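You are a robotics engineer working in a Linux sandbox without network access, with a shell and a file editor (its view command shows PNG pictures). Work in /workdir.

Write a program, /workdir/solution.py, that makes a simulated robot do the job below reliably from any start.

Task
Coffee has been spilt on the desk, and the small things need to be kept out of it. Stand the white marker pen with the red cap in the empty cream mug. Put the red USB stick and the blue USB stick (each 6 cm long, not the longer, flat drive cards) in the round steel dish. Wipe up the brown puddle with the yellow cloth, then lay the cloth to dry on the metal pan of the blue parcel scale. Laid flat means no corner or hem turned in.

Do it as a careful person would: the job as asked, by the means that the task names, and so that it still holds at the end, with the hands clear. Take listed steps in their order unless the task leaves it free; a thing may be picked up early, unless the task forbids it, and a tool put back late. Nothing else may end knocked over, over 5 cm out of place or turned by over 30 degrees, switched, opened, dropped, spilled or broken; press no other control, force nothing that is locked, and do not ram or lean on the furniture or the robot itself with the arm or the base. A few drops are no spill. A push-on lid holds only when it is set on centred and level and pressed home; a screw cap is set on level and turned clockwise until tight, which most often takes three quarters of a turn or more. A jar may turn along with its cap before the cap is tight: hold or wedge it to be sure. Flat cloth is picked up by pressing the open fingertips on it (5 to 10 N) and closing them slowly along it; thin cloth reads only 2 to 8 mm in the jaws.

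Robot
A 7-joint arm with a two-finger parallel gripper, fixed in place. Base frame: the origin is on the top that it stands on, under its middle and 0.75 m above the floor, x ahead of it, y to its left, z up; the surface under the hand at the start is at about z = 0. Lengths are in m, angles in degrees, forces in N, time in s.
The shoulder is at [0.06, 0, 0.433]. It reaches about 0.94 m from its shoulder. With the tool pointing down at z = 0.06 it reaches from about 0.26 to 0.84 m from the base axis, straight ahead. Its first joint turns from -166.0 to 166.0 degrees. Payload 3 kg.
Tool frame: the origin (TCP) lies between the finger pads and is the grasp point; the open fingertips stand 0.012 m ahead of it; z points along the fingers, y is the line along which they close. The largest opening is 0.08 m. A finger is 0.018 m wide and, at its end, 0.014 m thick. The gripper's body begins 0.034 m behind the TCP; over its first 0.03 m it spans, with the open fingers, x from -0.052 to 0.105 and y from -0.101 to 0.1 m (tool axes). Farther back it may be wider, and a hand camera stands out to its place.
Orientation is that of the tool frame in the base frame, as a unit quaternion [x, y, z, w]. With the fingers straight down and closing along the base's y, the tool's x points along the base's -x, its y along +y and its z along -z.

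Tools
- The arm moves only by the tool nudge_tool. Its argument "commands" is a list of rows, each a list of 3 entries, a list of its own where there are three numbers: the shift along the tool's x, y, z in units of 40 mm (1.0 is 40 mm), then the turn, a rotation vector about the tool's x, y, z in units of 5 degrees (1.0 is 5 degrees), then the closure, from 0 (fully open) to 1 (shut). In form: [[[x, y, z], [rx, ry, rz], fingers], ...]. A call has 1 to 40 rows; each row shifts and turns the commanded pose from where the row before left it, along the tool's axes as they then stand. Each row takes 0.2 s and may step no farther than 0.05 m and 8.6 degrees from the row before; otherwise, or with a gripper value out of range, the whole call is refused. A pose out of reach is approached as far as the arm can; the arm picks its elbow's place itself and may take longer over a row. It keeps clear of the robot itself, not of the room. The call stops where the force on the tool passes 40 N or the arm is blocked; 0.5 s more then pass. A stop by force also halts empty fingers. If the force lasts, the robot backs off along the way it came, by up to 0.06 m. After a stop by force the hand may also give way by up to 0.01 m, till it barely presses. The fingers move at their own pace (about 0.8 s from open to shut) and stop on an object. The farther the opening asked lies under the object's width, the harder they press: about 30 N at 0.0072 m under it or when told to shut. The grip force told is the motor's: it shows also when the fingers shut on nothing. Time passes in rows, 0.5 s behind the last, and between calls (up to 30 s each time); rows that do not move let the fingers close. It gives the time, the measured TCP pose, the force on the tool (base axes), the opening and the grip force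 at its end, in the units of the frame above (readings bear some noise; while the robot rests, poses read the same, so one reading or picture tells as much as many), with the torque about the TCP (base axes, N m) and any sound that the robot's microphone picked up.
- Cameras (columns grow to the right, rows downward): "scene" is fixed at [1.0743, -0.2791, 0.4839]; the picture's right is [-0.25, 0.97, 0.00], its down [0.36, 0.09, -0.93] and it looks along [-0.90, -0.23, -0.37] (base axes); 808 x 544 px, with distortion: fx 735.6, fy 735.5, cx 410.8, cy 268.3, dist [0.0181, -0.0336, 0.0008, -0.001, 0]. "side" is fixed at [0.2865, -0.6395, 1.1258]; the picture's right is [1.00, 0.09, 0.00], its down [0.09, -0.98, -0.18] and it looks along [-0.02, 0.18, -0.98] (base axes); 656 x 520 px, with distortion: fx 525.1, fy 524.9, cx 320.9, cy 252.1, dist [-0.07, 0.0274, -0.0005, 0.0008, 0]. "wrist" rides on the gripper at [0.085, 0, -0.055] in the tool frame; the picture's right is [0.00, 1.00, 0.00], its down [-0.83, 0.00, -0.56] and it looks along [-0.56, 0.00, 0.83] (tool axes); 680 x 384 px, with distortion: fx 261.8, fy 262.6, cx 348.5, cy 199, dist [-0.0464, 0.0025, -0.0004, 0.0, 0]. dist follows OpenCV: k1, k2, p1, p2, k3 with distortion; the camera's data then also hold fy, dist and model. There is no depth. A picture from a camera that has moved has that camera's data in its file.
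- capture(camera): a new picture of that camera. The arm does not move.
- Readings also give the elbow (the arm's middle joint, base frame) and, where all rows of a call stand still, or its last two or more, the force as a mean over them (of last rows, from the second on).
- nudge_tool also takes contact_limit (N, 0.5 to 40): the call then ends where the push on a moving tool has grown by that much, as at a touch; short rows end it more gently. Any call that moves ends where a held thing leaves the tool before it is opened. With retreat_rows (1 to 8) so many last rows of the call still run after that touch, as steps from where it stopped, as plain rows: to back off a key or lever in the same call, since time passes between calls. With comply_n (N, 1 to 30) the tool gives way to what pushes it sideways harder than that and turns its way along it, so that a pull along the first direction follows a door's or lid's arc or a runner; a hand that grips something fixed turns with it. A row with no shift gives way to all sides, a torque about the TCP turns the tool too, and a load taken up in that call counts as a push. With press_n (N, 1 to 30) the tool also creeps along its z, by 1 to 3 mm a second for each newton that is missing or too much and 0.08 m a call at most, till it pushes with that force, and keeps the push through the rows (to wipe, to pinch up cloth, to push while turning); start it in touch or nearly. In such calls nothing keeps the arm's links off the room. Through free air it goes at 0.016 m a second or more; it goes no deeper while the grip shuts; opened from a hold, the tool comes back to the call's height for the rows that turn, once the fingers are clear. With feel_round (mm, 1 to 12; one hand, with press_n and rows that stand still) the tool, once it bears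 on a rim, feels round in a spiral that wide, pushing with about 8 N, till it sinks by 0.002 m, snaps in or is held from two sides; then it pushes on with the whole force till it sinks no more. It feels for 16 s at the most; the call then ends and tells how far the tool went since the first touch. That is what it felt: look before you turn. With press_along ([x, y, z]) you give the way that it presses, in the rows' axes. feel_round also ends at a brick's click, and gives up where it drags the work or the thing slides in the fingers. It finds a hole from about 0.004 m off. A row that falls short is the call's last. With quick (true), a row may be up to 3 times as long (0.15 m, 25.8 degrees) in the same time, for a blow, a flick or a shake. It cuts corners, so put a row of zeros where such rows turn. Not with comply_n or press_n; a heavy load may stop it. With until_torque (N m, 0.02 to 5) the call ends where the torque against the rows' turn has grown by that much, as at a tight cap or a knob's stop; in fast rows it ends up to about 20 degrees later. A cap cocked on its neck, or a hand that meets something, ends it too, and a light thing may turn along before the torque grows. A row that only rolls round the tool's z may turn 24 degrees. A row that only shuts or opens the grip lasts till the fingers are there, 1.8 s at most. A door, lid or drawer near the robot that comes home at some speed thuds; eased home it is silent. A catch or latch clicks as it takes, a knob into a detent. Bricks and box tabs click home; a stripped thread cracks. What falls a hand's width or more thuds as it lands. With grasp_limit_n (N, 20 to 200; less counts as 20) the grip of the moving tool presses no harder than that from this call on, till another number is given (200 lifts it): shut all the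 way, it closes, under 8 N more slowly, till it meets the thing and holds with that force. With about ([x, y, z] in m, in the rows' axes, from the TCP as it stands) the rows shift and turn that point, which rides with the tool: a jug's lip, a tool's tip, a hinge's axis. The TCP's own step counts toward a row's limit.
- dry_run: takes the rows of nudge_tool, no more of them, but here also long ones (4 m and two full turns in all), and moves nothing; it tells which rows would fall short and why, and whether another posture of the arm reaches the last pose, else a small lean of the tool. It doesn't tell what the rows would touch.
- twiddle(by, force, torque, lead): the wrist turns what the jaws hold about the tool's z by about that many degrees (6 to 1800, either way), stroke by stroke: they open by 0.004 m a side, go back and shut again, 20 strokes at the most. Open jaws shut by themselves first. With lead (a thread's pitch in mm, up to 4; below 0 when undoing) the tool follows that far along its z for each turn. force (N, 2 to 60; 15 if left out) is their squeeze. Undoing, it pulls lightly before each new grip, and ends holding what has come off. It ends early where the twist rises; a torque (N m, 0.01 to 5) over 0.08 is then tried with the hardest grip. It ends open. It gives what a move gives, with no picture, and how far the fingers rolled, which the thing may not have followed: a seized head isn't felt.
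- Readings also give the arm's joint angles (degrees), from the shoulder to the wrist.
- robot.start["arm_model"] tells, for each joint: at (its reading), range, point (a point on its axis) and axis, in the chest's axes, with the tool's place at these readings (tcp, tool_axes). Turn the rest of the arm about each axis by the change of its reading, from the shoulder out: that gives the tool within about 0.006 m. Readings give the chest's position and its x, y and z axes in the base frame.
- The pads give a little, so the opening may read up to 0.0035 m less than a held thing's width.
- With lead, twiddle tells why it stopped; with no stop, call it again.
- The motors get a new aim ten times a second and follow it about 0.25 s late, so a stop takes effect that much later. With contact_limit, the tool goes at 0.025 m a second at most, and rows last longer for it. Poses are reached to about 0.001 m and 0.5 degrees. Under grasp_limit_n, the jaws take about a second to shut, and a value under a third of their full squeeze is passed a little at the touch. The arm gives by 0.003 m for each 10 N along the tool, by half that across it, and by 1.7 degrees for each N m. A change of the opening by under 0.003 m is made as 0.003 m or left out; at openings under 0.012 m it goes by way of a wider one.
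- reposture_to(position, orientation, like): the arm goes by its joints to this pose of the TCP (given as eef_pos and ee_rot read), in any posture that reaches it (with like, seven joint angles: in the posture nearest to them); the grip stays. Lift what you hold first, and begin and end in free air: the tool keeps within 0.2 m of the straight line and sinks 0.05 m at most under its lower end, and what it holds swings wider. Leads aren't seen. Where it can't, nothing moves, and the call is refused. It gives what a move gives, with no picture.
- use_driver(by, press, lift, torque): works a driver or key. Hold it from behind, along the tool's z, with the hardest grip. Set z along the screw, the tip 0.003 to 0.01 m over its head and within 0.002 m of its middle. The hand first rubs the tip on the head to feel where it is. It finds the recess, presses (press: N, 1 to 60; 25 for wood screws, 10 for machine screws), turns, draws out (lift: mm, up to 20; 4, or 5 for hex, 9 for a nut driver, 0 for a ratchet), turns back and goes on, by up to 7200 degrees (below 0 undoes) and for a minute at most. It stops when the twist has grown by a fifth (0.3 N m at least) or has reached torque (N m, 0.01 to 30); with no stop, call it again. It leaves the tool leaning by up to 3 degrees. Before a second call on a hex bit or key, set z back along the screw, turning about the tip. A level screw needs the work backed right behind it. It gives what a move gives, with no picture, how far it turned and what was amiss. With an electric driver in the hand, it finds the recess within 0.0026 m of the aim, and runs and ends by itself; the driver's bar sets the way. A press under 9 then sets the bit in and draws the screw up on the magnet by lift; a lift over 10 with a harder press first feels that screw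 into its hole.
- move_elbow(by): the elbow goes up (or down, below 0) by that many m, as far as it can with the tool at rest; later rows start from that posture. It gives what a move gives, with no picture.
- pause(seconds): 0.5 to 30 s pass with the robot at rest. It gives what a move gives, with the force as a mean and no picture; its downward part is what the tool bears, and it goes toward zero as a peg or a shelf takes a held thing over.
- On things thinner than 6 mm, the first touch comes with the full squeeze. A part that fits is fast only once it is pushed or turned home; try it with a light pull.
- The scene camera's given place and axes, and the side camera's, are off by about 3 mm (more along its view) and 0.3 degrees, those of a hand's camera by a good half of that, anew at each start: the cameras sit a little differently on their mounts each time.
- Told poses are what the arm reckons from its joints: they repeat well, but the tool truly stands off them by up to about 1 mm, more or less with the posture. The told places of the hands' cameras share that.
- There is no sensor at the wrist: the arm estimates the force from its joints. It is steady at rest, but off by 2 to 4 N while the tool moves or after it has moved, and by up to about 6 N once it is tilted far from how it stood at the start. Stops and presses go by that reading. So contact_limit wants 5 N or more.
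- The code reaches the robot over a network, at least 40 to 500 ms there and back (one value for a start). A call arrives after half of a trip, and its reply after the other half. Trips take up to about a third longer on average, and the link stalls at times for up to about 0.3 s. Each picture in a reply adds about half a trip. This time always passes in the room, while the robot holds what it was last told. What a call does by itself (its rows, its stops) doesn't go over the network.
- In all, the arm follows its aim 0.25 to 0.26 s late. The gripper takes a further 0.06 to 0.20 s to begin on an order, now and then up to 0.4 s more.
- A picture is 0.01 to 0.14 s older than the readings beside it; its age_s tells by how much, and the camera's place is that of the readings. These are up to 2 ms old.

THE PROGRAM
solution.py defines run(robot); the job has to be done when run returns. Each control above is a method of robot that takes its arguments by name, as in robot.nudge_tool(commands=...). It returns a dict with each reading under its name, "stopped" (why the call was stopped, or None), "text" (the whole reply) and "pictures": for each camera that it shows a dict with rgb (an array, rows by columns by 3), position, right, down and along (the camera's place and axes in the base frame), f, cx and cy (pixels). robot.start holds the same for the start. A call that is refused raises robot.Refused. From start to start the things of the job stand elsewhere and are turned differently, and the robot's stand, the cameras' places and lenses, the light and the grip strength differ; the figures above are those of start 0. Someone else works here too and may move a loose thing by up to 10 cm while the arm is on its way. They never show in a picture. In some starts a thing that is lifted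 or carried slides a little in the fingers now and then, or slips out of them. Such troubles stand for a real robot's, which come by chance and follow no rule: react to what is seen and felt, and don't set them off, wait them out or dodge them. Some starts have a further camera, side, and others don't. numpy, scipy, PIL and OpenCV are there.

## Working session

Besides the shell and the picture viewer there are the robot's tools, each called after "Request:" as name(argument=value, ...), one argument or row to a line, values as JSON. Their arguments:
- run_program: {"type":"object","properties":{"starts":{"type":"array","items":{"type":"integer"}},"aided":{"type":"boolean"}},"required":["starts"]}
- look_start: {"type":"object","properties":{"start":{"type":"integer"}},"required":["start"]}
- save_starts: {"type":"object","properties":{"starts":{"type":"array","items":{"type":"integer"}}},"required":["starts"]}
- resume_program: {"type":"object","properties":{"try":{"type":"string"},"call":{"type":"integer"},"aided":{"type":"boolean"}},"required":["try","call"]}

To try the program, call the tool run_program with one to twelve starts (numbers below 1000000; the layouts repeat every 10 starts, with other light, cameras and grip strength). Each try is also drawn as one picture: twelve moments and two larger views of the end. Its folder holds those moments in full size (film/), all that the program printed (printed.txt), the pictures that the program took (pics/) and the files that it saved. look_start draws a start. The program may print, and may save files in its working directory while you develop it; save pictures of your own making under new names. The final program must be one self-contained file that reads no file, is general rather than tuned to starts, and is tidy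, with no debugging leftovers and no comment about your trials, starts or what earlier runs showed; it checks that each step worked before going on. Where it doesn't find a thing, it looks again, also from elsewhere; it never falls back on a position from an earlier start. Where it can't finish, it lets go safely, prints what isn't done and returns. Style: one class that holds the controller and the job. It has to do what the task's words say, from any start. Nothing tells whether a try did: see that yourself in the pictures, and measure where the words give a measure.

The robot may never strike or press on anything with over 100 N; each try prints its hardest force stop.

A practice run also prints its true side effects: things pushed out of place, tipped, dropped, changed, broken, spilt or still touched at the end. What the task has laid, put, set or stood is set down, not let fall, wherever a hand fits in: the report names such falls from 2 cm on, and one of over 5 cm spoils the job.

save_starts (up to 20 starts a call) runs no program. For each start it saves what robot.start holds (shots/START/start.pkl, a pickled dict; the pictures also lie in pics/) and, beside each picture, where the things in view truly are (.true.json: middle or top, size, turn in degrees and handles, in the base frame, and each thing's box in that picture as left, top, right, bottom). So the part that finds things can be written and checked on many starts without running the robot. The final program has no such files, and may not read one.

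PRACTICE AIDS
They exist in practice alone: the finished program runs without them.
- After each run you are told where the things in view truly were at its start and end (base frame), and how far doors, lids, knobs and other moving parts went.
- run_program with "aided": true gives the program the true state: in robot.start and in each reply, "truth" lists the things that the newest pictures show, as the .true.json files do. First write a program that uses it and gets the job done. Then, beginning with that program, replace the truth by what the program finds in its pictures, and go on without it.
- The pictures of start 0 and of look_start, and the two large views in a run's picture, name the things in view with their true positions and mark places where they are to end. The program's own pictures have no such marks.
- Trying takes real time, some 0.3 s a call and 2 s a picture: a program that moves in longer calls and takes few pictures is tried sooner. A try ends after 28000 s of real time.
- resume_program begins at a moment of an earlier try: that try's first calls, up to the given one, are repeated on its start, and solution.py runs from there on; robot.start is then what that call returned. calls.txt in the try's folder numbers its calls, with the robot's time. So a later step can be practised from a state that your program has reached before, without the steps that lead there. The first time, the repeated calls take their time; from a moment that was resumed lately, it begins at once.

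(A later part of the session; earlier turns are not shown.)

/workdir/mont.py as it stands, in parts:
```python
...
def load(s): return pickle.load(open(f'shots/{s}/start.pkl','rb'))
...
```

View /workdir/v/scene0.png

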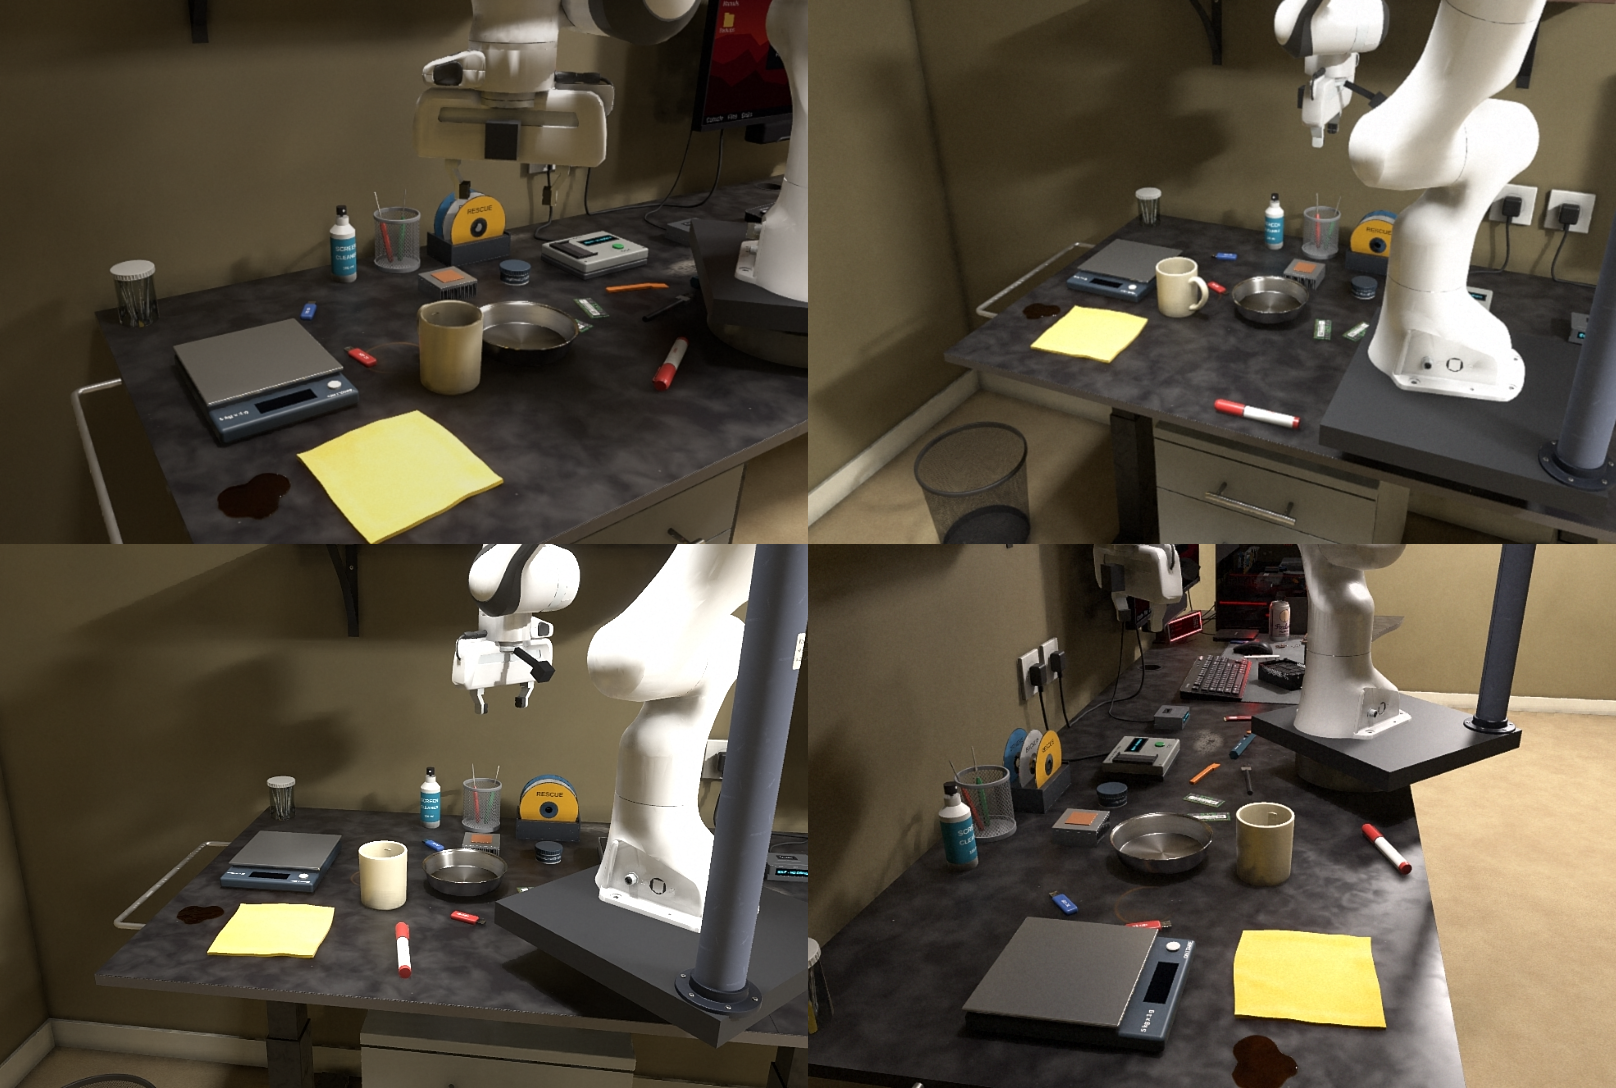

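View /workdir/v/scene1.png

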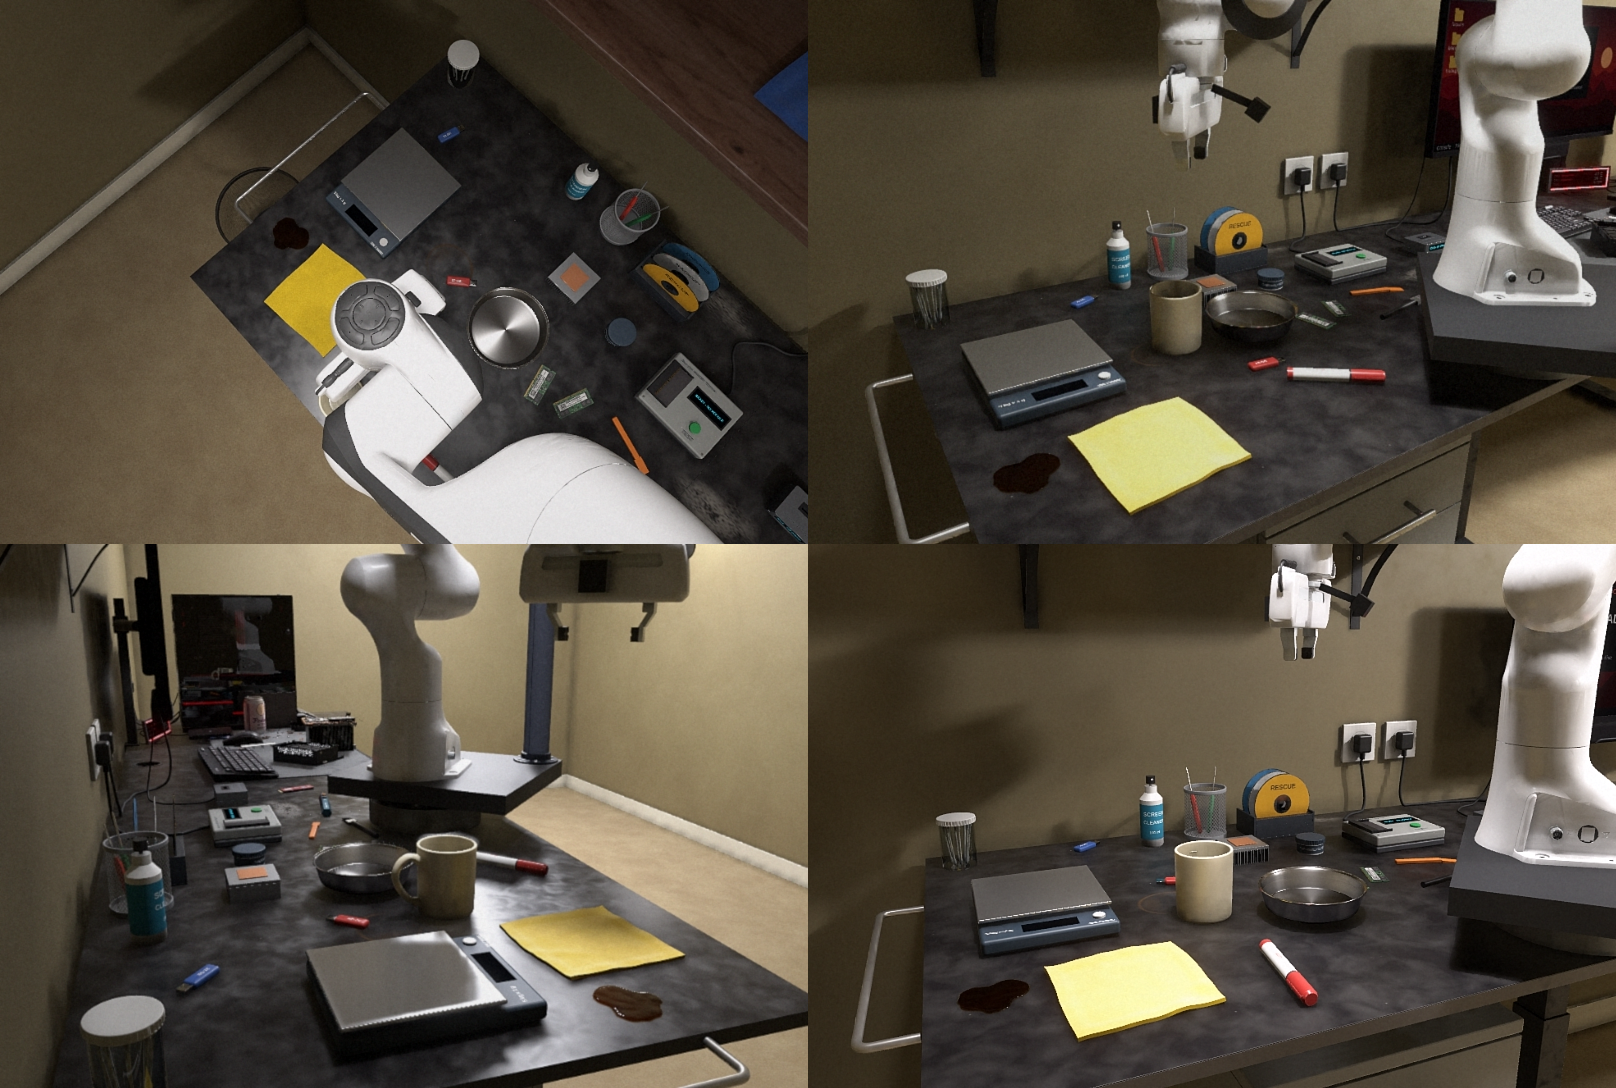

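View /workdir/v/scene2.png

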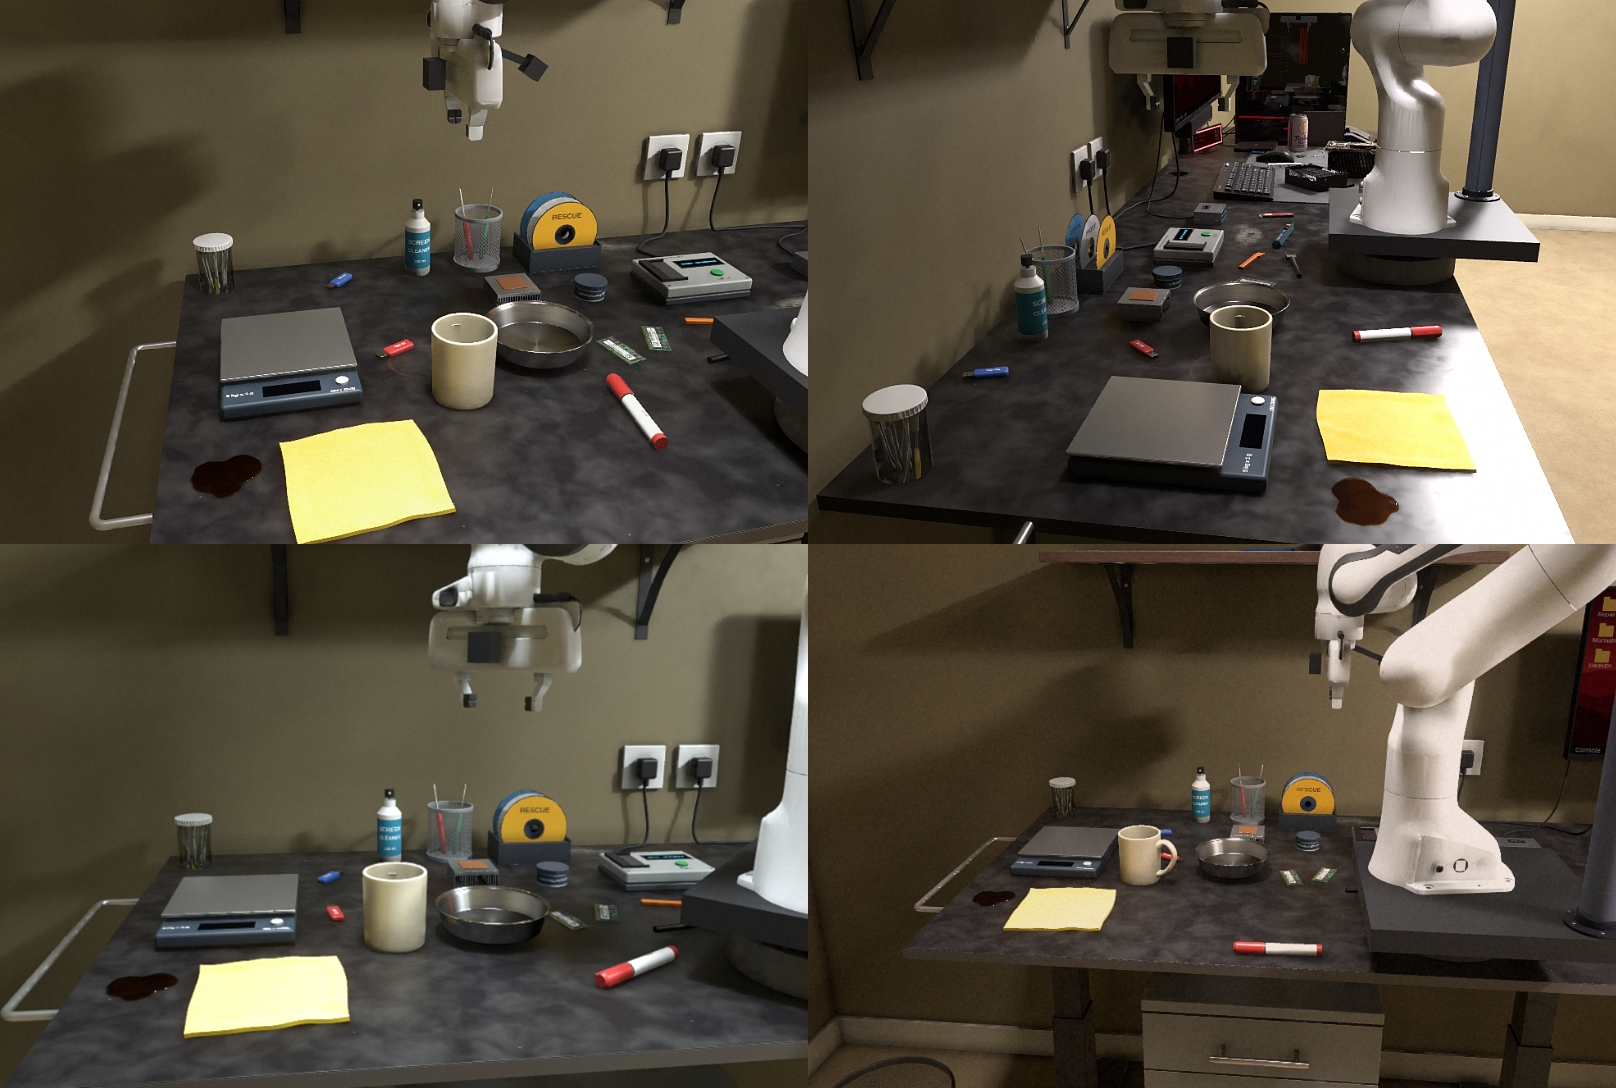

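View /workdir/v/side0.png

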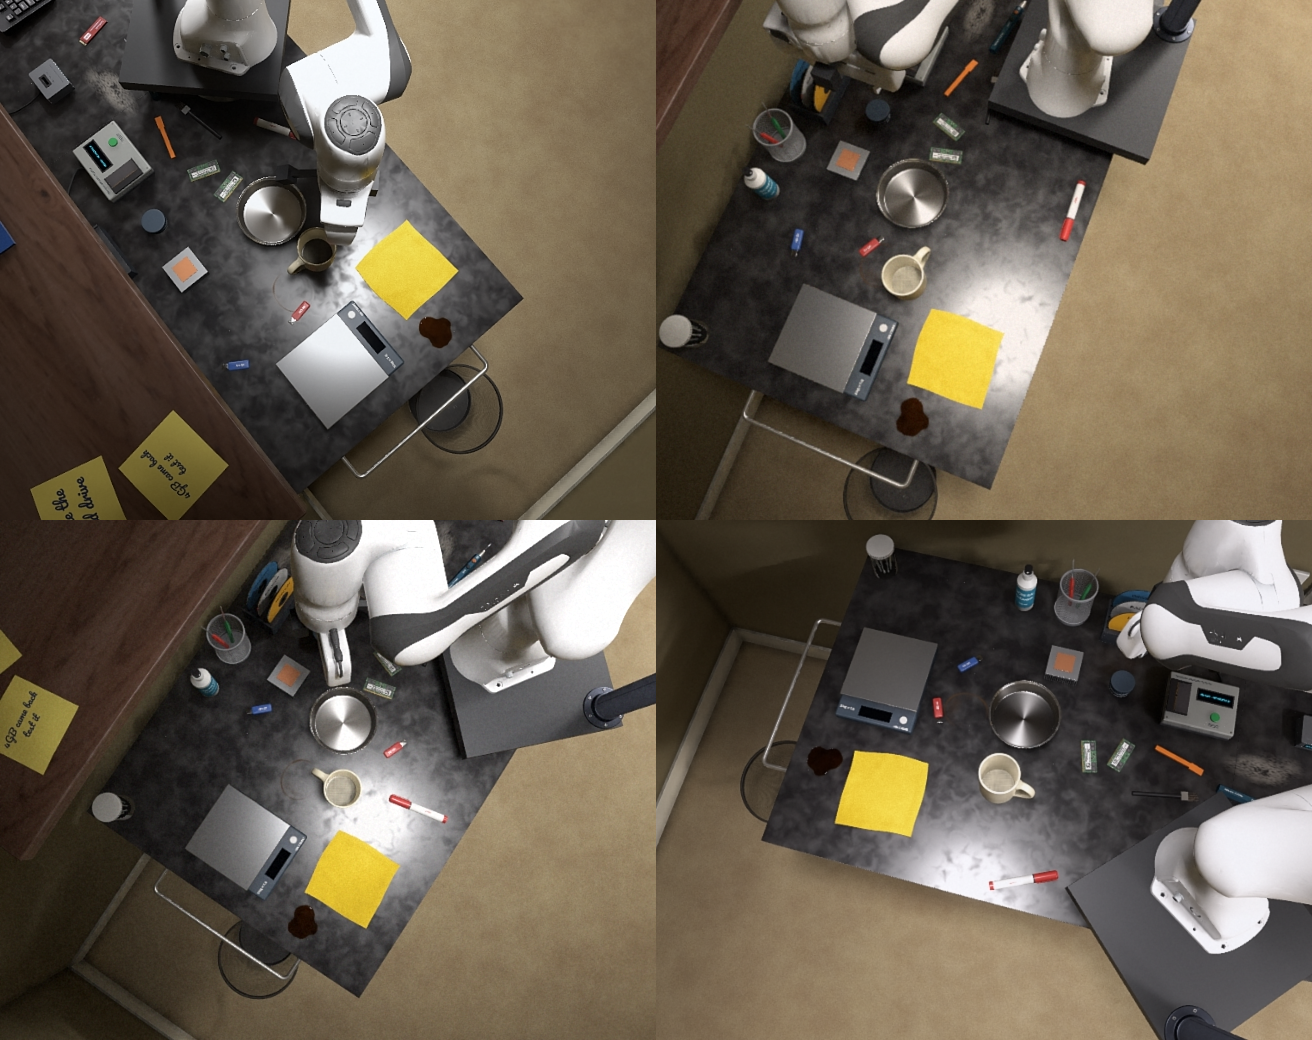

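View /workdir/v/wrist1.png

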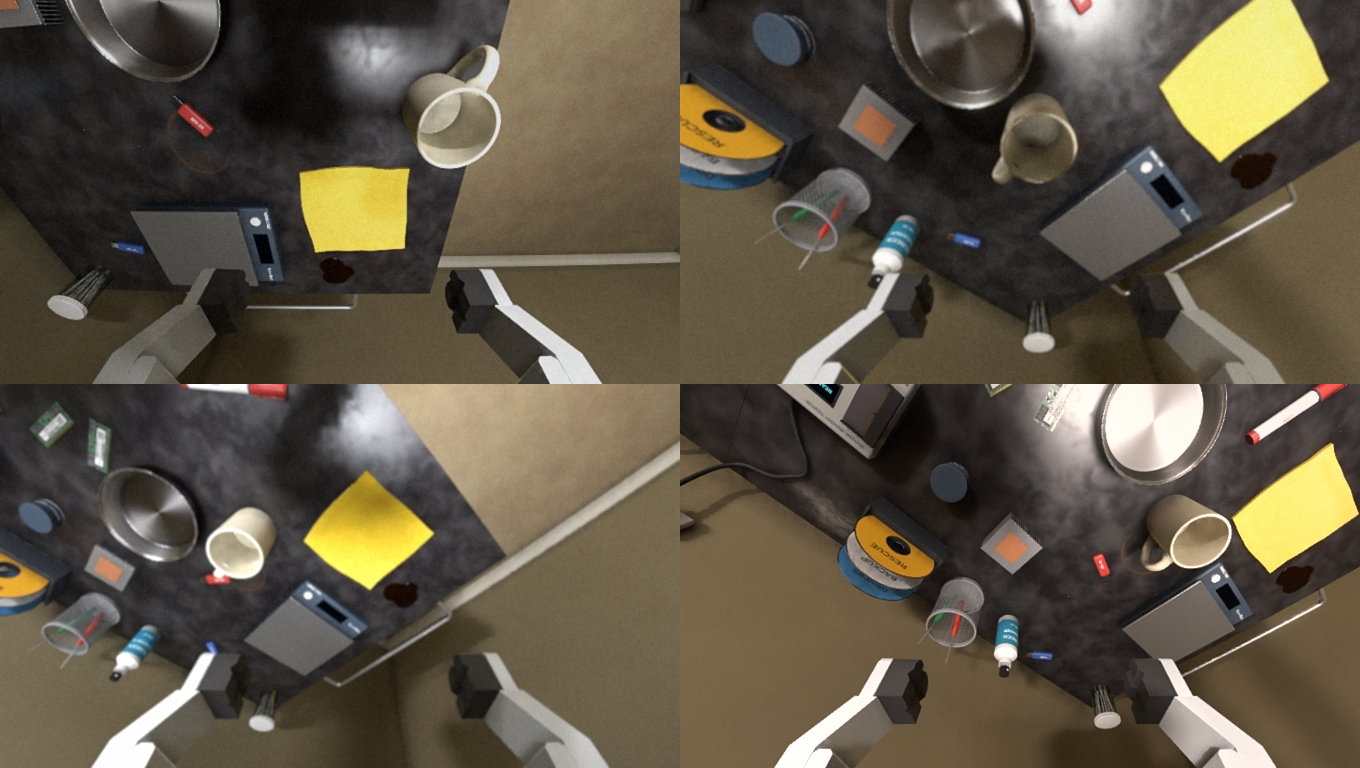

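```bash
cd /workdir; mkdir -p exp; cat > exp/base.py <<'E'
import numpy as np, cv2, pickle, time
from scipy.spatial.transform import Rotation as Rot
def down(yaw, pitch=0.0):
    R0=np.diag([-1.,1,-1])
    return Rot.from_euler('z',yaw,degrees=True).as_matrix()@R0@Rot.from_euler('y',pitch,degrees=True).as_matrix()
class B:
    def __init__(s,robot):
        s.r=robot; s.last=robot.start; s.grip=0.0 if robot.start['finger_gap']>0.07 else 1.0; s.truth={}; s.note(robot.start); s.n=0
    def note(s,rep):
        if 'eef_pos' in rep: s.last=rep
        tr=rep.get('truth')
        if tr:
            if isinstance(tr,dict): tr=tr.get('things',tr)
            for t in tr:
                s.truth[t['name']+('_top' if 'top' in t else '')]=t
        return rep
    @property
    def p(s): return np.array(s.last['eef_pos'])
    @property
    def R(s): return Rot.from_quat(s.last['ee_rot']).as_matrix()
    def rows(s,way,step=0.04,turn=7.0):
        p,R=s.p,s.R; rows=[]
        for q,Q in way:
            q=np.array(q,float); Q=R if Q is None else Q
            rv=Rot.from_matrix(R.T@Q).as_rotvec()
            n=int(max(1,np.ceil(np.linalg.norm(q-p)/step),np.ceil(np.degrees(np.linalg.norm(rv))/turn)))
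            d=(q-p)/n; dR=Rot.from_rotvec(rv/n).as_matrix()
            for i in range(n):
                rows.append([(R.T@d/0.04).tolist(),(np.degrees(rv/n)/5).tolist(),s.grip]); R=R@dR
            p=q
        return rows
    def send(s,rows,tag='',**k):
        for i in range(0,len(rows),40):
            t=time.time()
            rep=s.note(s.r.nudge_tool(commands=rows[i:i+40],**k))
            print(tag,'t',rep['time'],'p',rep['eef_pos'],'F',rep['ft_force'],'gap',rep['finger_gap'],rep['gripper_force'],'stop',rep['stopped'],'real %.1f'%(time.time()-t))
            if rep['stopped']: break
        return rep
    def go(s,q,Q=None,step=0.04,turn=7.0,tag='go',**k): return s.send(s.rows([(q,Q)],step,turn),tag,**k)
    def path(s,way,step=0.04,turn=7.0,tag='path',**k): return s.send(s.rows(way,step,turn),tag,**k)
    def fingers(s,vals,**k):
        s.grip=float(vals[-1]); return s.send([[[0,0,0],[0,0,0],float(v)] for v in vals],'fingers',**k)
    def cap(s,c): return s.note(s.r.capture(camera=c))
    def cloth(s,tag=''):
        t=s.truth['yellow microfibre cloth']; print('   CLOTH',tag,{k:v for k,v in t.items() if k not in('name','box','corners')})
E
cat exp/base.py > solution.py; cat >> solution.py <<'E'
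def run(robot):
    b=B(robot)
    print(type(robot.start.get('truth')), list(b.truth))
    c=np.array(b.truth['yellow microfibre cloth']['centre'])
    print(robot.dry_run(commands=b.rows([(c+[0,0,0.15],down(0))])))
    print(robot.dry_run(commands=b.rows([(c+[0.3,0,0.15],down(0))],step=1,turn=360)))
    rep=b.go(c+[0,0,0.15],down(0)); print({k:(v if k not in('pictures','truth') else (list(v) if k=='pictures' else len(v))) for k,v in rep.items()})
    rep=b.cap('wrist'); print({k:(v if k not in('pictures','truth') else (list(v) if k=='pictures' else len(v))) for k,v in rep.items()})
    b.grip=0.5
    b.go([c[0],c[1],0.03])
    b.go([c[0],c[1],0.005],step=0.004,contact_limit=6)
    rep=b.fingers([0.5]*4+list(np.linspace(0.5,1,12))+[1,1],press_n=7); print(rep['text'])
    b.cap('scene'); b.cap('wrist'); b.cloth('pinched')
    for z in (0.04,0.07,0.10,0.16):
        b.go([c[0],c[1],z],step=0.01); b.cap('scene'); b.cloth(z)
    b.cap('wrist')
    pan=np.array(b.truth['parcel scale pan_top']['top'])
    b.go([pan[0],pan[1],0.16],step=0.02)
    for z in (0.11,0.08,0.055):
        b.go([pan[0],pan[1],z],step=0.01); b.cap('scene'); b.cloth(z)
    b.fingers(np.linspace(1,0.4,8)); b.cap('scene'); b.cloth('open')
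    b.go([pan[0],pan[1],0.2],step=0.02); b.cap('scene'); b.cap('wrist'); b.cloth('end')
E
```

```text
(no output)
```

Request:
run_program(
  starts=[8],
  aided=true,
)

```text
start 8: the program ran to its end; ended at 39 s after 30 calls; force stops 0; side effects: pad was laid on the spill, not wiped over it; picture: runs/002_start8/film.png
truly, at the start (base frame, m): marker pen middle [0.259, -0.093, 0.009], turned -93.0 degrees; mug top [0.45, -0.18, 0.007], turned -90.0 degrees; usb stick middle [0.513, -0.3, 0.005], turned 27.0 degrees; dish top [0.32, -0.26, 0.014], turned 180.0 degrees; usb stick middle [0.559, -0.541, 0.005], turned 47.0 degrees; yellow microfibre cloth middle [0.598, -0.054, 0.003], its own corners [[0.673, 0.033, 0.003], [0.516, 0.021, 0.006], [0.525, -0.136, 0.003], [0.682, -0.124, 0.005]], 100% lying open; parcel scale pan top [0.66, -0.312, 0.032], turned 180.0 degrees; spray head middle [0.42, -0.56, 0.124], slid to 0.0 (shut 0.0, open 0.005); spare heat sink middle [0.3, -0.42, 0.016], turned 180.0 degrees; mug middle [0.45, -0.198, 0.048], turned -90.0 degrees; steel parts dish middle [0.32, -0.26, 0.021], turned 180.0 degrees; screen cleaner middle [0.42, -0.56, 0.056], turned 180.0 degrees; pen pot middle [0.31, -0.57, 0.049], turned 180.0 degrees; red precision screwdriver middle [0.325, -0.593, 0.068], turned -145.0 degrees; green precision screwdriver middle [0.289, -0.588, 0.068], turned 130.0 degrees; paste pot lid middle [0.17, -0.41, 0.023], turned 180.0 degrees
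truly, at the end (base frame, m): marker pen middle [0.259, -0.093, 0.009], turned -93.0 degrees; mug top [0.45, -0.18, 0.007], turned -90.0 degrees; usb stick middle [0.513, -0.3, 0.005], turned 27.0 degrees; dish top [0.32, -0.26, 0.014], turned 180.0 degrees; usb stick middle [0.559, -0.541, 0.005], turned 47.0 degrees; yellow microfibre cloth middle [0.658, -0.305, 0.039], its own corners [[0.742, -0.243, 0.035], [0.604, -0.299, 0.035], [0.577, -0.314, 0.035], [0.732, -0.325, 0.035]], 66% lying open; parcel scale pan top [0.66, -0.312, 0.032], turned 180.0 degrees; scale pan middle [0.66, -0.313, 0.03], slid to -0.0 (shut 0.0, open 0.004); parcel scale middle [0.66, -0.29, 0.011], turned 180.0 degrees; scale tare key middle [0.598, -0.208, 0.024], slid to -0.0 (shut 0.0, open 0.002); mug middle [0.45, -0.198, 0.048], turned -90.0 degrees; bud pot lid middle [0.755, -0.57, 0.081], turned 180.0 degrees; cotton bud middle [0.753, -0.553, 0.04], turned 7.0 degrees; cotton bud middle [0.741, -0.56, 0.04], turned 52.0 degrees; cotton bud middle [0.766, -0.557, 0.04], turned -38.0 degrees; cotton bud middle [0.738, -0.572, 0.04], turned 97.0 degrees
truly, parts that move: spray head slides from 0 (shut) to 5 (open) mm: 0 at the start, 0 to 0 on the way, 0 at the end; scale tare key slides from 0 (shut) to 2 (open) mm: -0 at the start, -0 to -0 on the way, -0 at the end; scale pan slides from 0 (shut) to 4 (open) mm: -0 at the start, -0 to 0.1 on the way, -0 at the end
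648, 0.028, 0.003], [0.523, 0.009, 0.006], [0.51, -0.09, 0.003], [0.66, -0.122, 0.004]], 'lies_open': 0.74}
go t 16.9 p [0.5974, -0.0539, 0.0702] F [0.2, 0.2, -0.7] gap 0.004 43.3 stop None real 6.9
   CLOTH 0.07 {'centre': [0.592, -0.051, 0.032], 'top_z': 0.075, 'own_corners': [[0.656, 0.001, 0.003], [0.523, -0.016, 0.003], [0.511, -0.058, 0.012], [0.651, -0.108, 0.003]], 'lies_open': 0.47}
go t 18.7 p [0.5984, -0.0539, 0.1003] F [-0.2, -0.3, -1.5] gap 0.004 43.2 stop None real 5.6
   CLOTH 0.1 {'centre': [0.597, -0.059, 0.056], 'top_z': 0.1, 'own_corners': [[0.649, -0.04, 0.003], [0.539, -0.061, 0.014], [0.552, -0.096, 0.026], [0.643, -0.081, 0.006]], 'lies_open': 0.28}
go t 21.2 p [0.598, -0.0544, 0.1599] F [0.1, -0.4, 1.1] gap 0.004 43.2 stop None real 8.8
   CLOTH 0.16 {'centre': [0.596, -0.06, 0.115], 'top_z': 0.16, 'own_corners': [[0.64, -0.051, 0.058], [0.538, -0.061, 0.074], [0.551, -0.094, 0.084], [0.639, -0.086, 0.066]], 'lies_open': 0.25}
go t 25.7 p [0.6596, -0.3118, 0.1595] F [-1.5, 1.8, -0.2] gap 0.004 42.7 stop None real 13.6
go t 27.5 p [0.6603, -0.3122, 0.1111] F [0.1, 1.3, -0.9] gap 0.004 42.9 stop None real 7.0
   CLOTH 0.11 {'centre': [0.656, -0.319, 0.068], 'top_z': 0.111, 'own_corners': [[0.726, -0.302, 0.035], [0.594, -0.319, 0.035], [0.603, -0.35, 0.038], [0.713, -0.349, 0.035]], 'lies_open': 0.3}
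go t 29.6 p [0.6596, -0.3124, 0.0797] F [-0.9, 1.3, 0.2] gap 0.004 42.9 stop None real 7.0
   CLOTH 0.08 {'centre': [0.657, -0.315, 0.05], 'top_z': 0.08, 'own_corners': [[0.737, -0.298, 0.035], [0.598, -0.313, 0.035], [0.588, -0.328, 0.035], [0.722, -0.343, 0.035]], 'lies_open': 0.42}
go t 31.5 p [0.6603, -0.3117, 0.0548] F [-0.1, 0.0, -0.6] gap 0.004 42.6 stop None real 6.6
   CLOTH 0.055 {'centre': [0.66, -0.312, 0.041], 'top_z': 0.063, 'own_corners': [[0.743, -0.264, 0.035], [0.6, -0.312, 0.035], [0.588, -0.328, 0.036], [0.726, -0.338, 0.035]], 'lies_open': 0.51}
fingers t 35.3 p [0.6601, -0.3117, 0.0549] F [-0.2, 0.2, -1.3] gap 0.0479 0.0 stop None real 12.5
   CLOTH open {'centre': [0.658, -0.305, 0.039], 'top_z': 0.048, 'own_corners': [[0.742, -0.243, 0.035], [0.604, -0.299, 0.035], [0.578, -0.315, 0.035], [0.731, -0.325, 0.035]], 'lies_open': 0.65}
go t 38.2 p [0.6603, -0.3113, 0.1994] F [-1.2, -0.3, 0.1] gap 0.0479 0.0 stop None real 5.2
   CLOTH end {'centre': [0.658, -0.305, 0.039], 'top_z': 0.049, 'own_corners': [[0.742, -0.243, 0.035], [0.604, -0.299, 0.035], [0.577, -0.314, 0.035], [0.732, -0.325, 0.035]], 'lies_open': 0.66}
```

```bash
cd /workdir; ls runs/* runs/*/pics | head -80; cut -c1-1200 runs/002_start8/printed.txt | head -40; head -5 runs/002_start8/calls.txt | cut -c1-300
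```

```text
runs/002_start8:
calls.txt
film
film.png
pics
printed.txt
solution.py

runs/002_start8/pics:
000_scene.json
000_scene.png
000_side.json
000_side.png
000_wrist.json
000_wrist.png
004_wrist.json
004_wrist.png
010_scene.json
010_scene.png
011_wrist.json
011_wrist.png
013_scene.json
013_scene.png
015_scene.json
015_scene.png
017_scene.json
017_scene.png
019_scene.json
019_scene.png
020_wrist.json
020_wrist.png
024_scene.json
024_scene.png
026_scene.json
026_scene.png
028_scene.json
028_scene.png
030_scene.json
030_scene.png
032_scene.json
032_scene.png
033_wrist.json
033_wrist.png
<class 'list'> ['marker pen', 'mug_top', 'usb stick', 'dish_top', 'yellow microfibre cloth', 'parcel scale pan_top', 'spray head', 'spare heat sink', 'mug', 'steel parts dish', 'screen cleaner', 'pen pot', 'red precision screwdriver', 'green precision screwdriver', 'paste pot lid']
{'stopped': None, 'text': 'every row is in reach', 'every row is in reach': '', 'truth': [{'name': 'marker pen', 'centre': [0.259, -0.093, 0.009], 'size': [0.135, 0.02, 0.018], 'yaw': -93.0, 'tilt': 0, 'foot_top_z': [0.0, 0.018]}, {'name': 'mug', 'top': [0.45, -0.18, 0.007], 'size': [0.051, 0.051], 'yaw': -90.0}, {'name': 'usb stick', 'centre': [0.513, -0.3, 0.005], 'size': [0.058, 0.018, 0.009], 'yaw': 27.0, 'tilt': 0, 'foot_top_z': [0.0, 0.009]}, {'name': 'dish', 'top': [0.32, -0.26, 0.014], 'size': [0.094, 0.094], 'yaw': 180.0}, {'name': 'usb stick', 'centre': [0.559, -0.541, 0.005], 'size': [0.058, 0.018, 0.009], 'yaw': 47.0, 'tilt': 0, 'foot_top_z': [0.0, 0.009]}, {'name': 'yellow microfibre cloth', 'centre': [0.598, -0.054, 0.003], 'corners': [[0.525, -0.136, 0.003], [0.682, -0.124, 0.005], [0.673, 0.033, 0.003], [0.516, 0.021, 0.006]], 'top_z': 0.006, 'own_corners': [[0.673, 0.033, 0.003], [0.516, 0.021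, 0.006], [0.525, -0.136, 0.003], [0.682, -0.124, 0.005]], 'lies_open': 1.0}, {'name': 'parcel scale pan', 'top': [0.66, -0.312, 0.032], 'size': [0.166, 0.16], 'yaw': 180.0}, {'name': 'spray head', 'centre': [0.42, -0.56, 0.124], 'handles': [[0.42, -0.56, 0.13]], 'moves': 'sli
{'stopped': None, 'text': 'would fall short: row 1 (row 1: the arm is stretched; short by 0.044 m and 0.0 degrees; no clear posture reaches the last pose from here)', 'would fall short': 'row 1 (row 1: the arm is stretched; short by 0.044 m and 0.0 degrees; no clear posture reaches the last pose from here)', 'truth': [{'name': 'marker pen', 'centre': [0.259, -0.093, 0.009], 'size': [0.135, 0.02, 0.018], 'yaw': -93.0, 'tilt': 0, 'foot_top_z': [0.0, 0.018]}, {'name': 'mug', 'top': [0.45, -0.18, 0.007], 'size': [0.051, 0.051], 'yaw': -90.0}, {'name': 'usb stick', 'centre': [0.513, -0.3, 0.005], 'size': [0.058, 0.018, 0.009], 'yaw': 27.0, 'tilt': 0, 'foot_top_z': [0.0, 0.009]}, {'name': 'dish', 'top': [0.32, -0.26, 0.014], 'size': [0.094, 0.094], 'yaw': 180.0}, {'name': 'usb stick', 'centre': [0.559, -0.541, 0.005], 'size': [0.058, 0.018, 0.009], 'yaw': 47.0, 'tilt': 0, 'foot_top_z': [0.0, 0.009]}, {'name': 'yellow microfibre cloth', 'centre': [0.598, -0.054, 0.003], 'corners': [[0.525, -0.136, 0.003], [0.682, -0.124, 0.005], [0.673, 0.033, 0.003], [0.516, 0.021, 0.006]], 'top_z': 0.006, 'own_corners': [[0.673, 0.033, 0.003], [0.516, 0.021, 0.006], [0.525, -0.136, 0.003], [0.682, -0.12
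go t 3.3 p [0.5981, -0.0537, 0.1529] F [-1.6, -0.1, 0.1] gap 0.0799 0.0 stop None real 3.1
{'stopped': None, 'text': "time: 3.3\neef_pos: [0.5981, -0.0537, 0.1529]\nee_rot: [0.001, 1.0, -0.001, -0.001]\nft_force: [-1.6, -0.1, 0.1]\nwrist_torque: [0.1, -0.33, 0.09]\nfinger_gap: 0.0799\ngripper_force: 0.0\njoint angles: [-14.8, 27.8, 8.1, 127.9, -9.4, 24.9, 1.1]\nelbow: [0.275, -0.045, 0.6748]\njoints allow a turn about the tool's z of: [160.0, -240.0]\nchest position: [0.0001, 0.0002, 0.4331]\nchest axes: [[1.0, 0.0001, 0.0], [-0.0001, 1.0, 0.0], [0.0, 0.0, 1.0]]", 'time': 3.3, 'eef_pos': [0.5981, -0.0537, 0.1529], 'ee_rot': [0.001, 1.0, -0.001, -0.001], 'ft_force': [-1.6, -0.1, 0.1], 'wrist_torque': [0.1, -0.33, 0.09], 'finger_gap': 0.0799, 'gripper_force': 0.0, 'joint angles': [-14.8, 27.8, 8.1, 127.9, -9.4, 24.9, 1.1], 'elbow': [0.275, -0.045, 0.6748], "joints allow a turn about the tool's z of": [160.0, -240.0], 'chest position': [0.0001, 0.0002, 0.4331], 'chest axes': [[1.0, 0.0001, 0.0], [-0.0001, 1.0, 0.0], [0.0, 0.0, 1.0]], 'truth': 12, 'pictures': []}
{'stopped': None, 'text': 'taken', 'taken': '', 'truth': 12, 'pictures': ['wrist']}
go t 5.3 p [0.598, -0.0537, 0.0293] F [-0.9, -0.4, -1.4] gap 0.0399 0.1 stop None real 2.2
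go t 7.3 p [0.5982, -0.0533, 0.0167] F [0.3, 1.5, 3.4] gap 0.0399 0.1 stop stopped in row 6: the force on the tool changed by as much as was asked; the commanded pose now lies on the row's line, as far along as the tool got real 5.1
fingers t 12.5 p [0.5986, -0.0539, 0.0166] F [-0.6, -1.5, 5.8] gap 0.004 42.9 stop None real 19.1
time: 12.5
eef_pos: [0.5986, -0.0539, 0.0166]
ee_rot: [0.001, 1.0, 0.0, 0.001]
ft_force: [-0.6, -1.5, 5.8]
mean force: [-0.12, 0.42, 6.67]
wrist_torque: [0.07, 0.06, -0.19]
finger_gap: 0.004
gripper_force: 42.9
joint angles: [-10.9, 48.5, 3.4, 119.2, -11.9, 12.5, 3.1]
elbow: [0.3468, -0.0499, 0.5809]
joints allow a turn about the tool's z of: [170.0, -250.0]
chest position: [0.0001, 0.0002, 0.4331]
chest axes: [[1.0, 0.0, 0.0001], [0.0, 1.0, 0.0], [-0.0001, 0.0, 1.0]]
   CLOTH pinched {'centre': [0.596, -0.051, 0.006], 'top_z': 0.031, 'own_corners': [[0.653, 0.03, 0.003], [0.524, 0.014, 0.006], [0.522, -0.111, 0.003], [0.671, -0.119, 0.005]], 'lies_open': 0.8}
go t 14.8 p [0.5973, -0.0535, 0.0372] F [-0.3, -0.5, -0.4] gap 0.004 43.4 stop None real 6.4
   CLOTH 0.04 {'centre': [0.592, -0.05, 0.012], 'top_z': 0.047, 'own_corners': [[0.648, 0.028, 0.003], [0.523, 0.009, 0.006], [0.51, -0.09, 0.003], [0.66, -0.122, 0.004]], 'lies_open': 0.74}
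go t 16.9 p [0.5974, -0.0539, 0.0702] F [0.2, 0.2, -0.7] gap 0.004 43.3 stop None real 6.9
   CLOTH 0.07 {'centre': [0.592, -0.051, 0.032], 'top_z': 0.075, 'own_corners': [[0.656, 0.001, 0.003], [0.523, -0.016, 0.003], [0.511, -0.058, 0.012], [0.651, -0.108, 0.003]], 'lies_open': 0.47}
go t 18.7 p [0.5984, -0.0539, 0.1003] F [-0.2, -0.3, -1.5] gap 0.004 43.2 stop None real 5.6
   CLOTH 0.1 {'centre': [0.597, -0.059, 0.056], 'top_z': 0.1, 'own_corners': [[0.649, -0.04, 0.003], [0.539, -0.061, 0.014], [0.552, -0.096, 0.026], [0.643, -0.081, 0.006]], 'lies_open': 0.28}
go t 21.2 p [0.598, -0.0544, 0.1599] F [0.1, -0.4, 1.1] gap 0.004 43.2 stop None real 8.8
   CLOTH 0.16 {'centre': [0.596, -0.06, 0.115], 'top_z': 0.16, 'own_corners': [[0.64, -0.051, 0.058], [0.538, -0.061, 0.074], [0.551, -0.094, 0.084], [0.639, -0.086, 0.066]], 'lies_open': 0.25}
go t 25.7 p [0.6596, -0.3118, 0.1595] F [-1.5, 1.8, -0.2] gap 0.004 42.7 stop None real 13.6
go t 27.5 p [0.6603, -0.3122, 0.1111] F [0.1, 1.3, -0.9] gap 0.004 42.9 stop None real 7.0
   CLOTH 0.11 {'centre': [0.656, -0.319, 0.068], 'top_z': 0.111, 'own_corners': [[0.726, -0.302, 0.035], [0.594, -0.319, 0.035], [0.603, -0.35, 0.038], [0.713, -0.349, 0.035]], 'lies_open': 0.3}
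go t 29.6 p [0.6596, -0.3124, 0.0797] F [-0.9, 1.3, 0.2] gap 0.004 42.9 stop None real 7.0
   CLOTH 0.08 {'centre': [0.657, -0.315, 0.05], 'top_z': 0.08, 'own_corners': [[0.737, -0.298, 0.035], [0.598, -0.313, 0.035], [0.588, -0.328, 0.035], [0.722, -0.343, 0.035]], 'lies_open': 0.42}
go t 31.5 p [0.6603, -0.3117, 0.0548] F [-0.1, 0.0, -0.6] gap 0.004 42.6 stop None real 6.6
   CLOTH 0.055 {'centre': [0.66, -0.312, 0.041], 'top_z': 0.063, 'own_corners': [[0.743, -0.264, 0.035], [0.6, -0.312, 0.035], [0.588, -0.328, 0.036], [0.726, -0.338, 0.035]], 'lies_open': 0.51}
fingers t 35.3 p [0.6601, -0.3117, 0.0549] F [-0.2, 0.2, -1.3] gap 0.0479 0.0 stop None real 12.5
   CLOTH open {'centre': [0.658, -0.305, 0.039], 'top_z': 0.048, 'own_corners': [[0.742, -0.243, 0.035], [0.604, -0.299, 0.035], [0.578, -0.315, 0.035], [0.731, -0.325, 0.035]], 'lies_open': 0.65}
1 0.2 s dry_run
2 0.5 s dry_run
3 3.3 s nudge_tool
4 3.6 s capture
5 5.3 s nudge_tool
```

View /workdir/runs/002_start8/film.png

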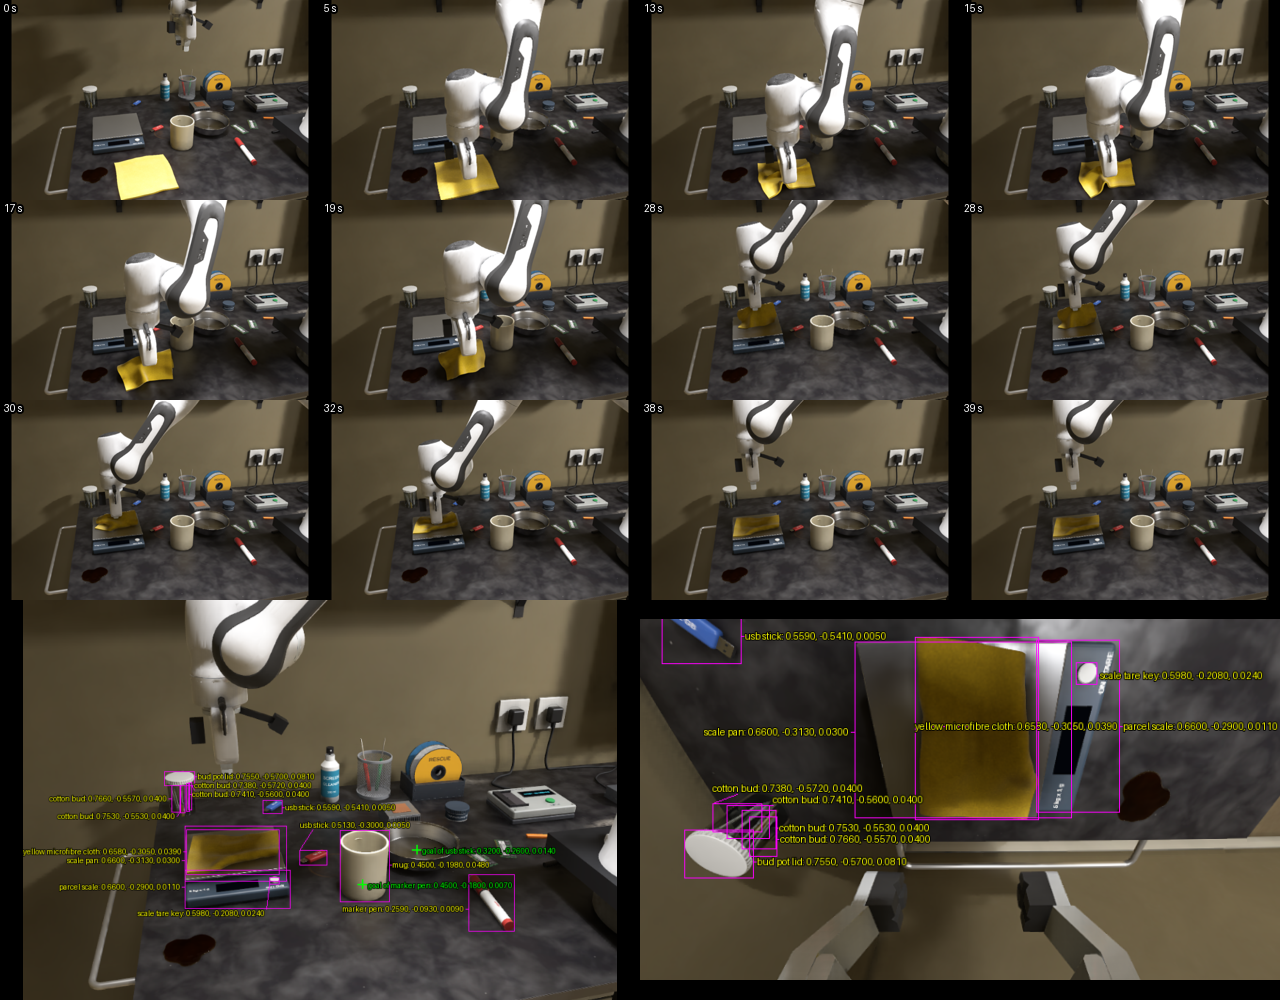

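```bash
cd /workdir; grep -E '^[0-9]' v/all.txt | tail -8; cat > geo.py <<'E'
import numpy as np,cv2,json,pickle
def loadpic(path):
    p=json.load(open(path.replace('.png','.json'))); p['rgb']=cv2.imread(path)[:,:,::-1].copy(); return p
def project(p,X):
    X=np.asarray(X,float); d=X-np.array(p['position']); z=d@np.array(p['along']); z=np.where(z>1e-3,z,np.nan); x=d@np.array(p['right'])/z; y=d@np.array(p['down'])/z
    k1,k2,p1,p2,k3=p['dist']; r=x*x+y*y; r=np.where(r<4,r,np.nan); g=1+k1*r+k2*r*r+k3*r**3
    return np.stack([p['f']*(x*g+2*p1*x*y+p2*(r+2*x*x))+p['cx'],p['fy']*(y*g+p1*(r+2*y*y)+2*p2*x*y)+p['cy']],-1)
def ortho(p,x0,x1,y0,y1,z=0,res=0.001):
    # picture: right=+x, up=+y
    xs=np.arange(x0,x1,res); ys=np.arange(y1,y0,-res); X,Y=np.meshgrid(xs,ys)
    uv=np.nan_to_num(project(p,np.stack([X,Y,X*0+z],-1)),nan=-9).astype(np.float32)
    return cv2.remap(p['rgb'],uv[...,0],uv[...,1],cv2.INTER_LINEAR)
def grid(im,x0,x1,y0,y1,res=0.001,d=0.1):
    im=np.ascontiguousarray(im)
    for x in np.arange(np.ceil(x0/d)*d,x1,d):
        for y in np.arange(np.ceil(y0/d)*d,y1,d):
            u,v=int(round((x-x0)/res)),int(round((y1-y)/res)); cv2.drawMarker(im,(u,v),(0,255,0),cv2.MARKER_CROSS,6); cv2.putText(im,'%.1f,%.1f'%(x,y),(u+2,v-3),0,0.3,(0,255,0))
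    return im
def save(n,im): cv2.imwrite(n,np.ascontiguousarray(im[:,:,::-1]) if im.ndim==3 else im)
E
python3 -c "
from geo import *
b=(-0.25,0.9,-0.75,0.3)
save('v/a.png',np.hstack([grid(ortho(loadpic('shots/9/pics/000_side.png'),*b,z=z,res=0.0015),*b,res=0.0015) for z in (0,0.1)]))
"
```

```text
12 [0.429, 0.227, 0.3497] [0.0, 1.0, 0.0, 0.0] [29.7, -13.1, 1.9, 146.3, 0.6, 46.8, 31.1]
13 [0.4679, 0.1201, 0.2653] [0.0, 1.0, 0.0, 0.0] [14.7, -3.5, 1.7, 151.3, 0.2, 32.1, 16.3]
14 [0.4968, -0.1298, 0.3483] [0.0, 1.0, 0.0, 0.0] [21.4, -11.5, -37.9, 142.2, -9.6, 47.3, -9.4]
15 [0.329, 0.3011, 0.3006] [0.0, 1.0, 0.0, 0.0] [46.1, -12.2, 2.2, 154.1, 0.8, 38.0, 47.6]
16 [0.3798, 0.3617, 0.2948] [-0.001, 1.0, 0.0, 0.0] [48.2, 1.0, 0.3, 139.8, 0.0, 39.1, 48.5]
17 [0.3256, 0.4413, 0.2717] [-0.003, 1.0, 0.0, 0.002] [58.5, 8.4, 0.4, 134.2, -0.4, 37.4, 58.9]
18 [0.1788, -0.3486, 0.3476] [0.0, 1.0, -0.001, 0.001] [-70.6, -24.9, -0.6, 157.6, -0.3, 47.1, -70.9]
19 [0.2262, -0.458, 0.2735] [0.001, 1.0, 0.001, 0.0] [-69.5, 4.4, -0.5, 139.4, 0.0, 36.2, -69.9]
```

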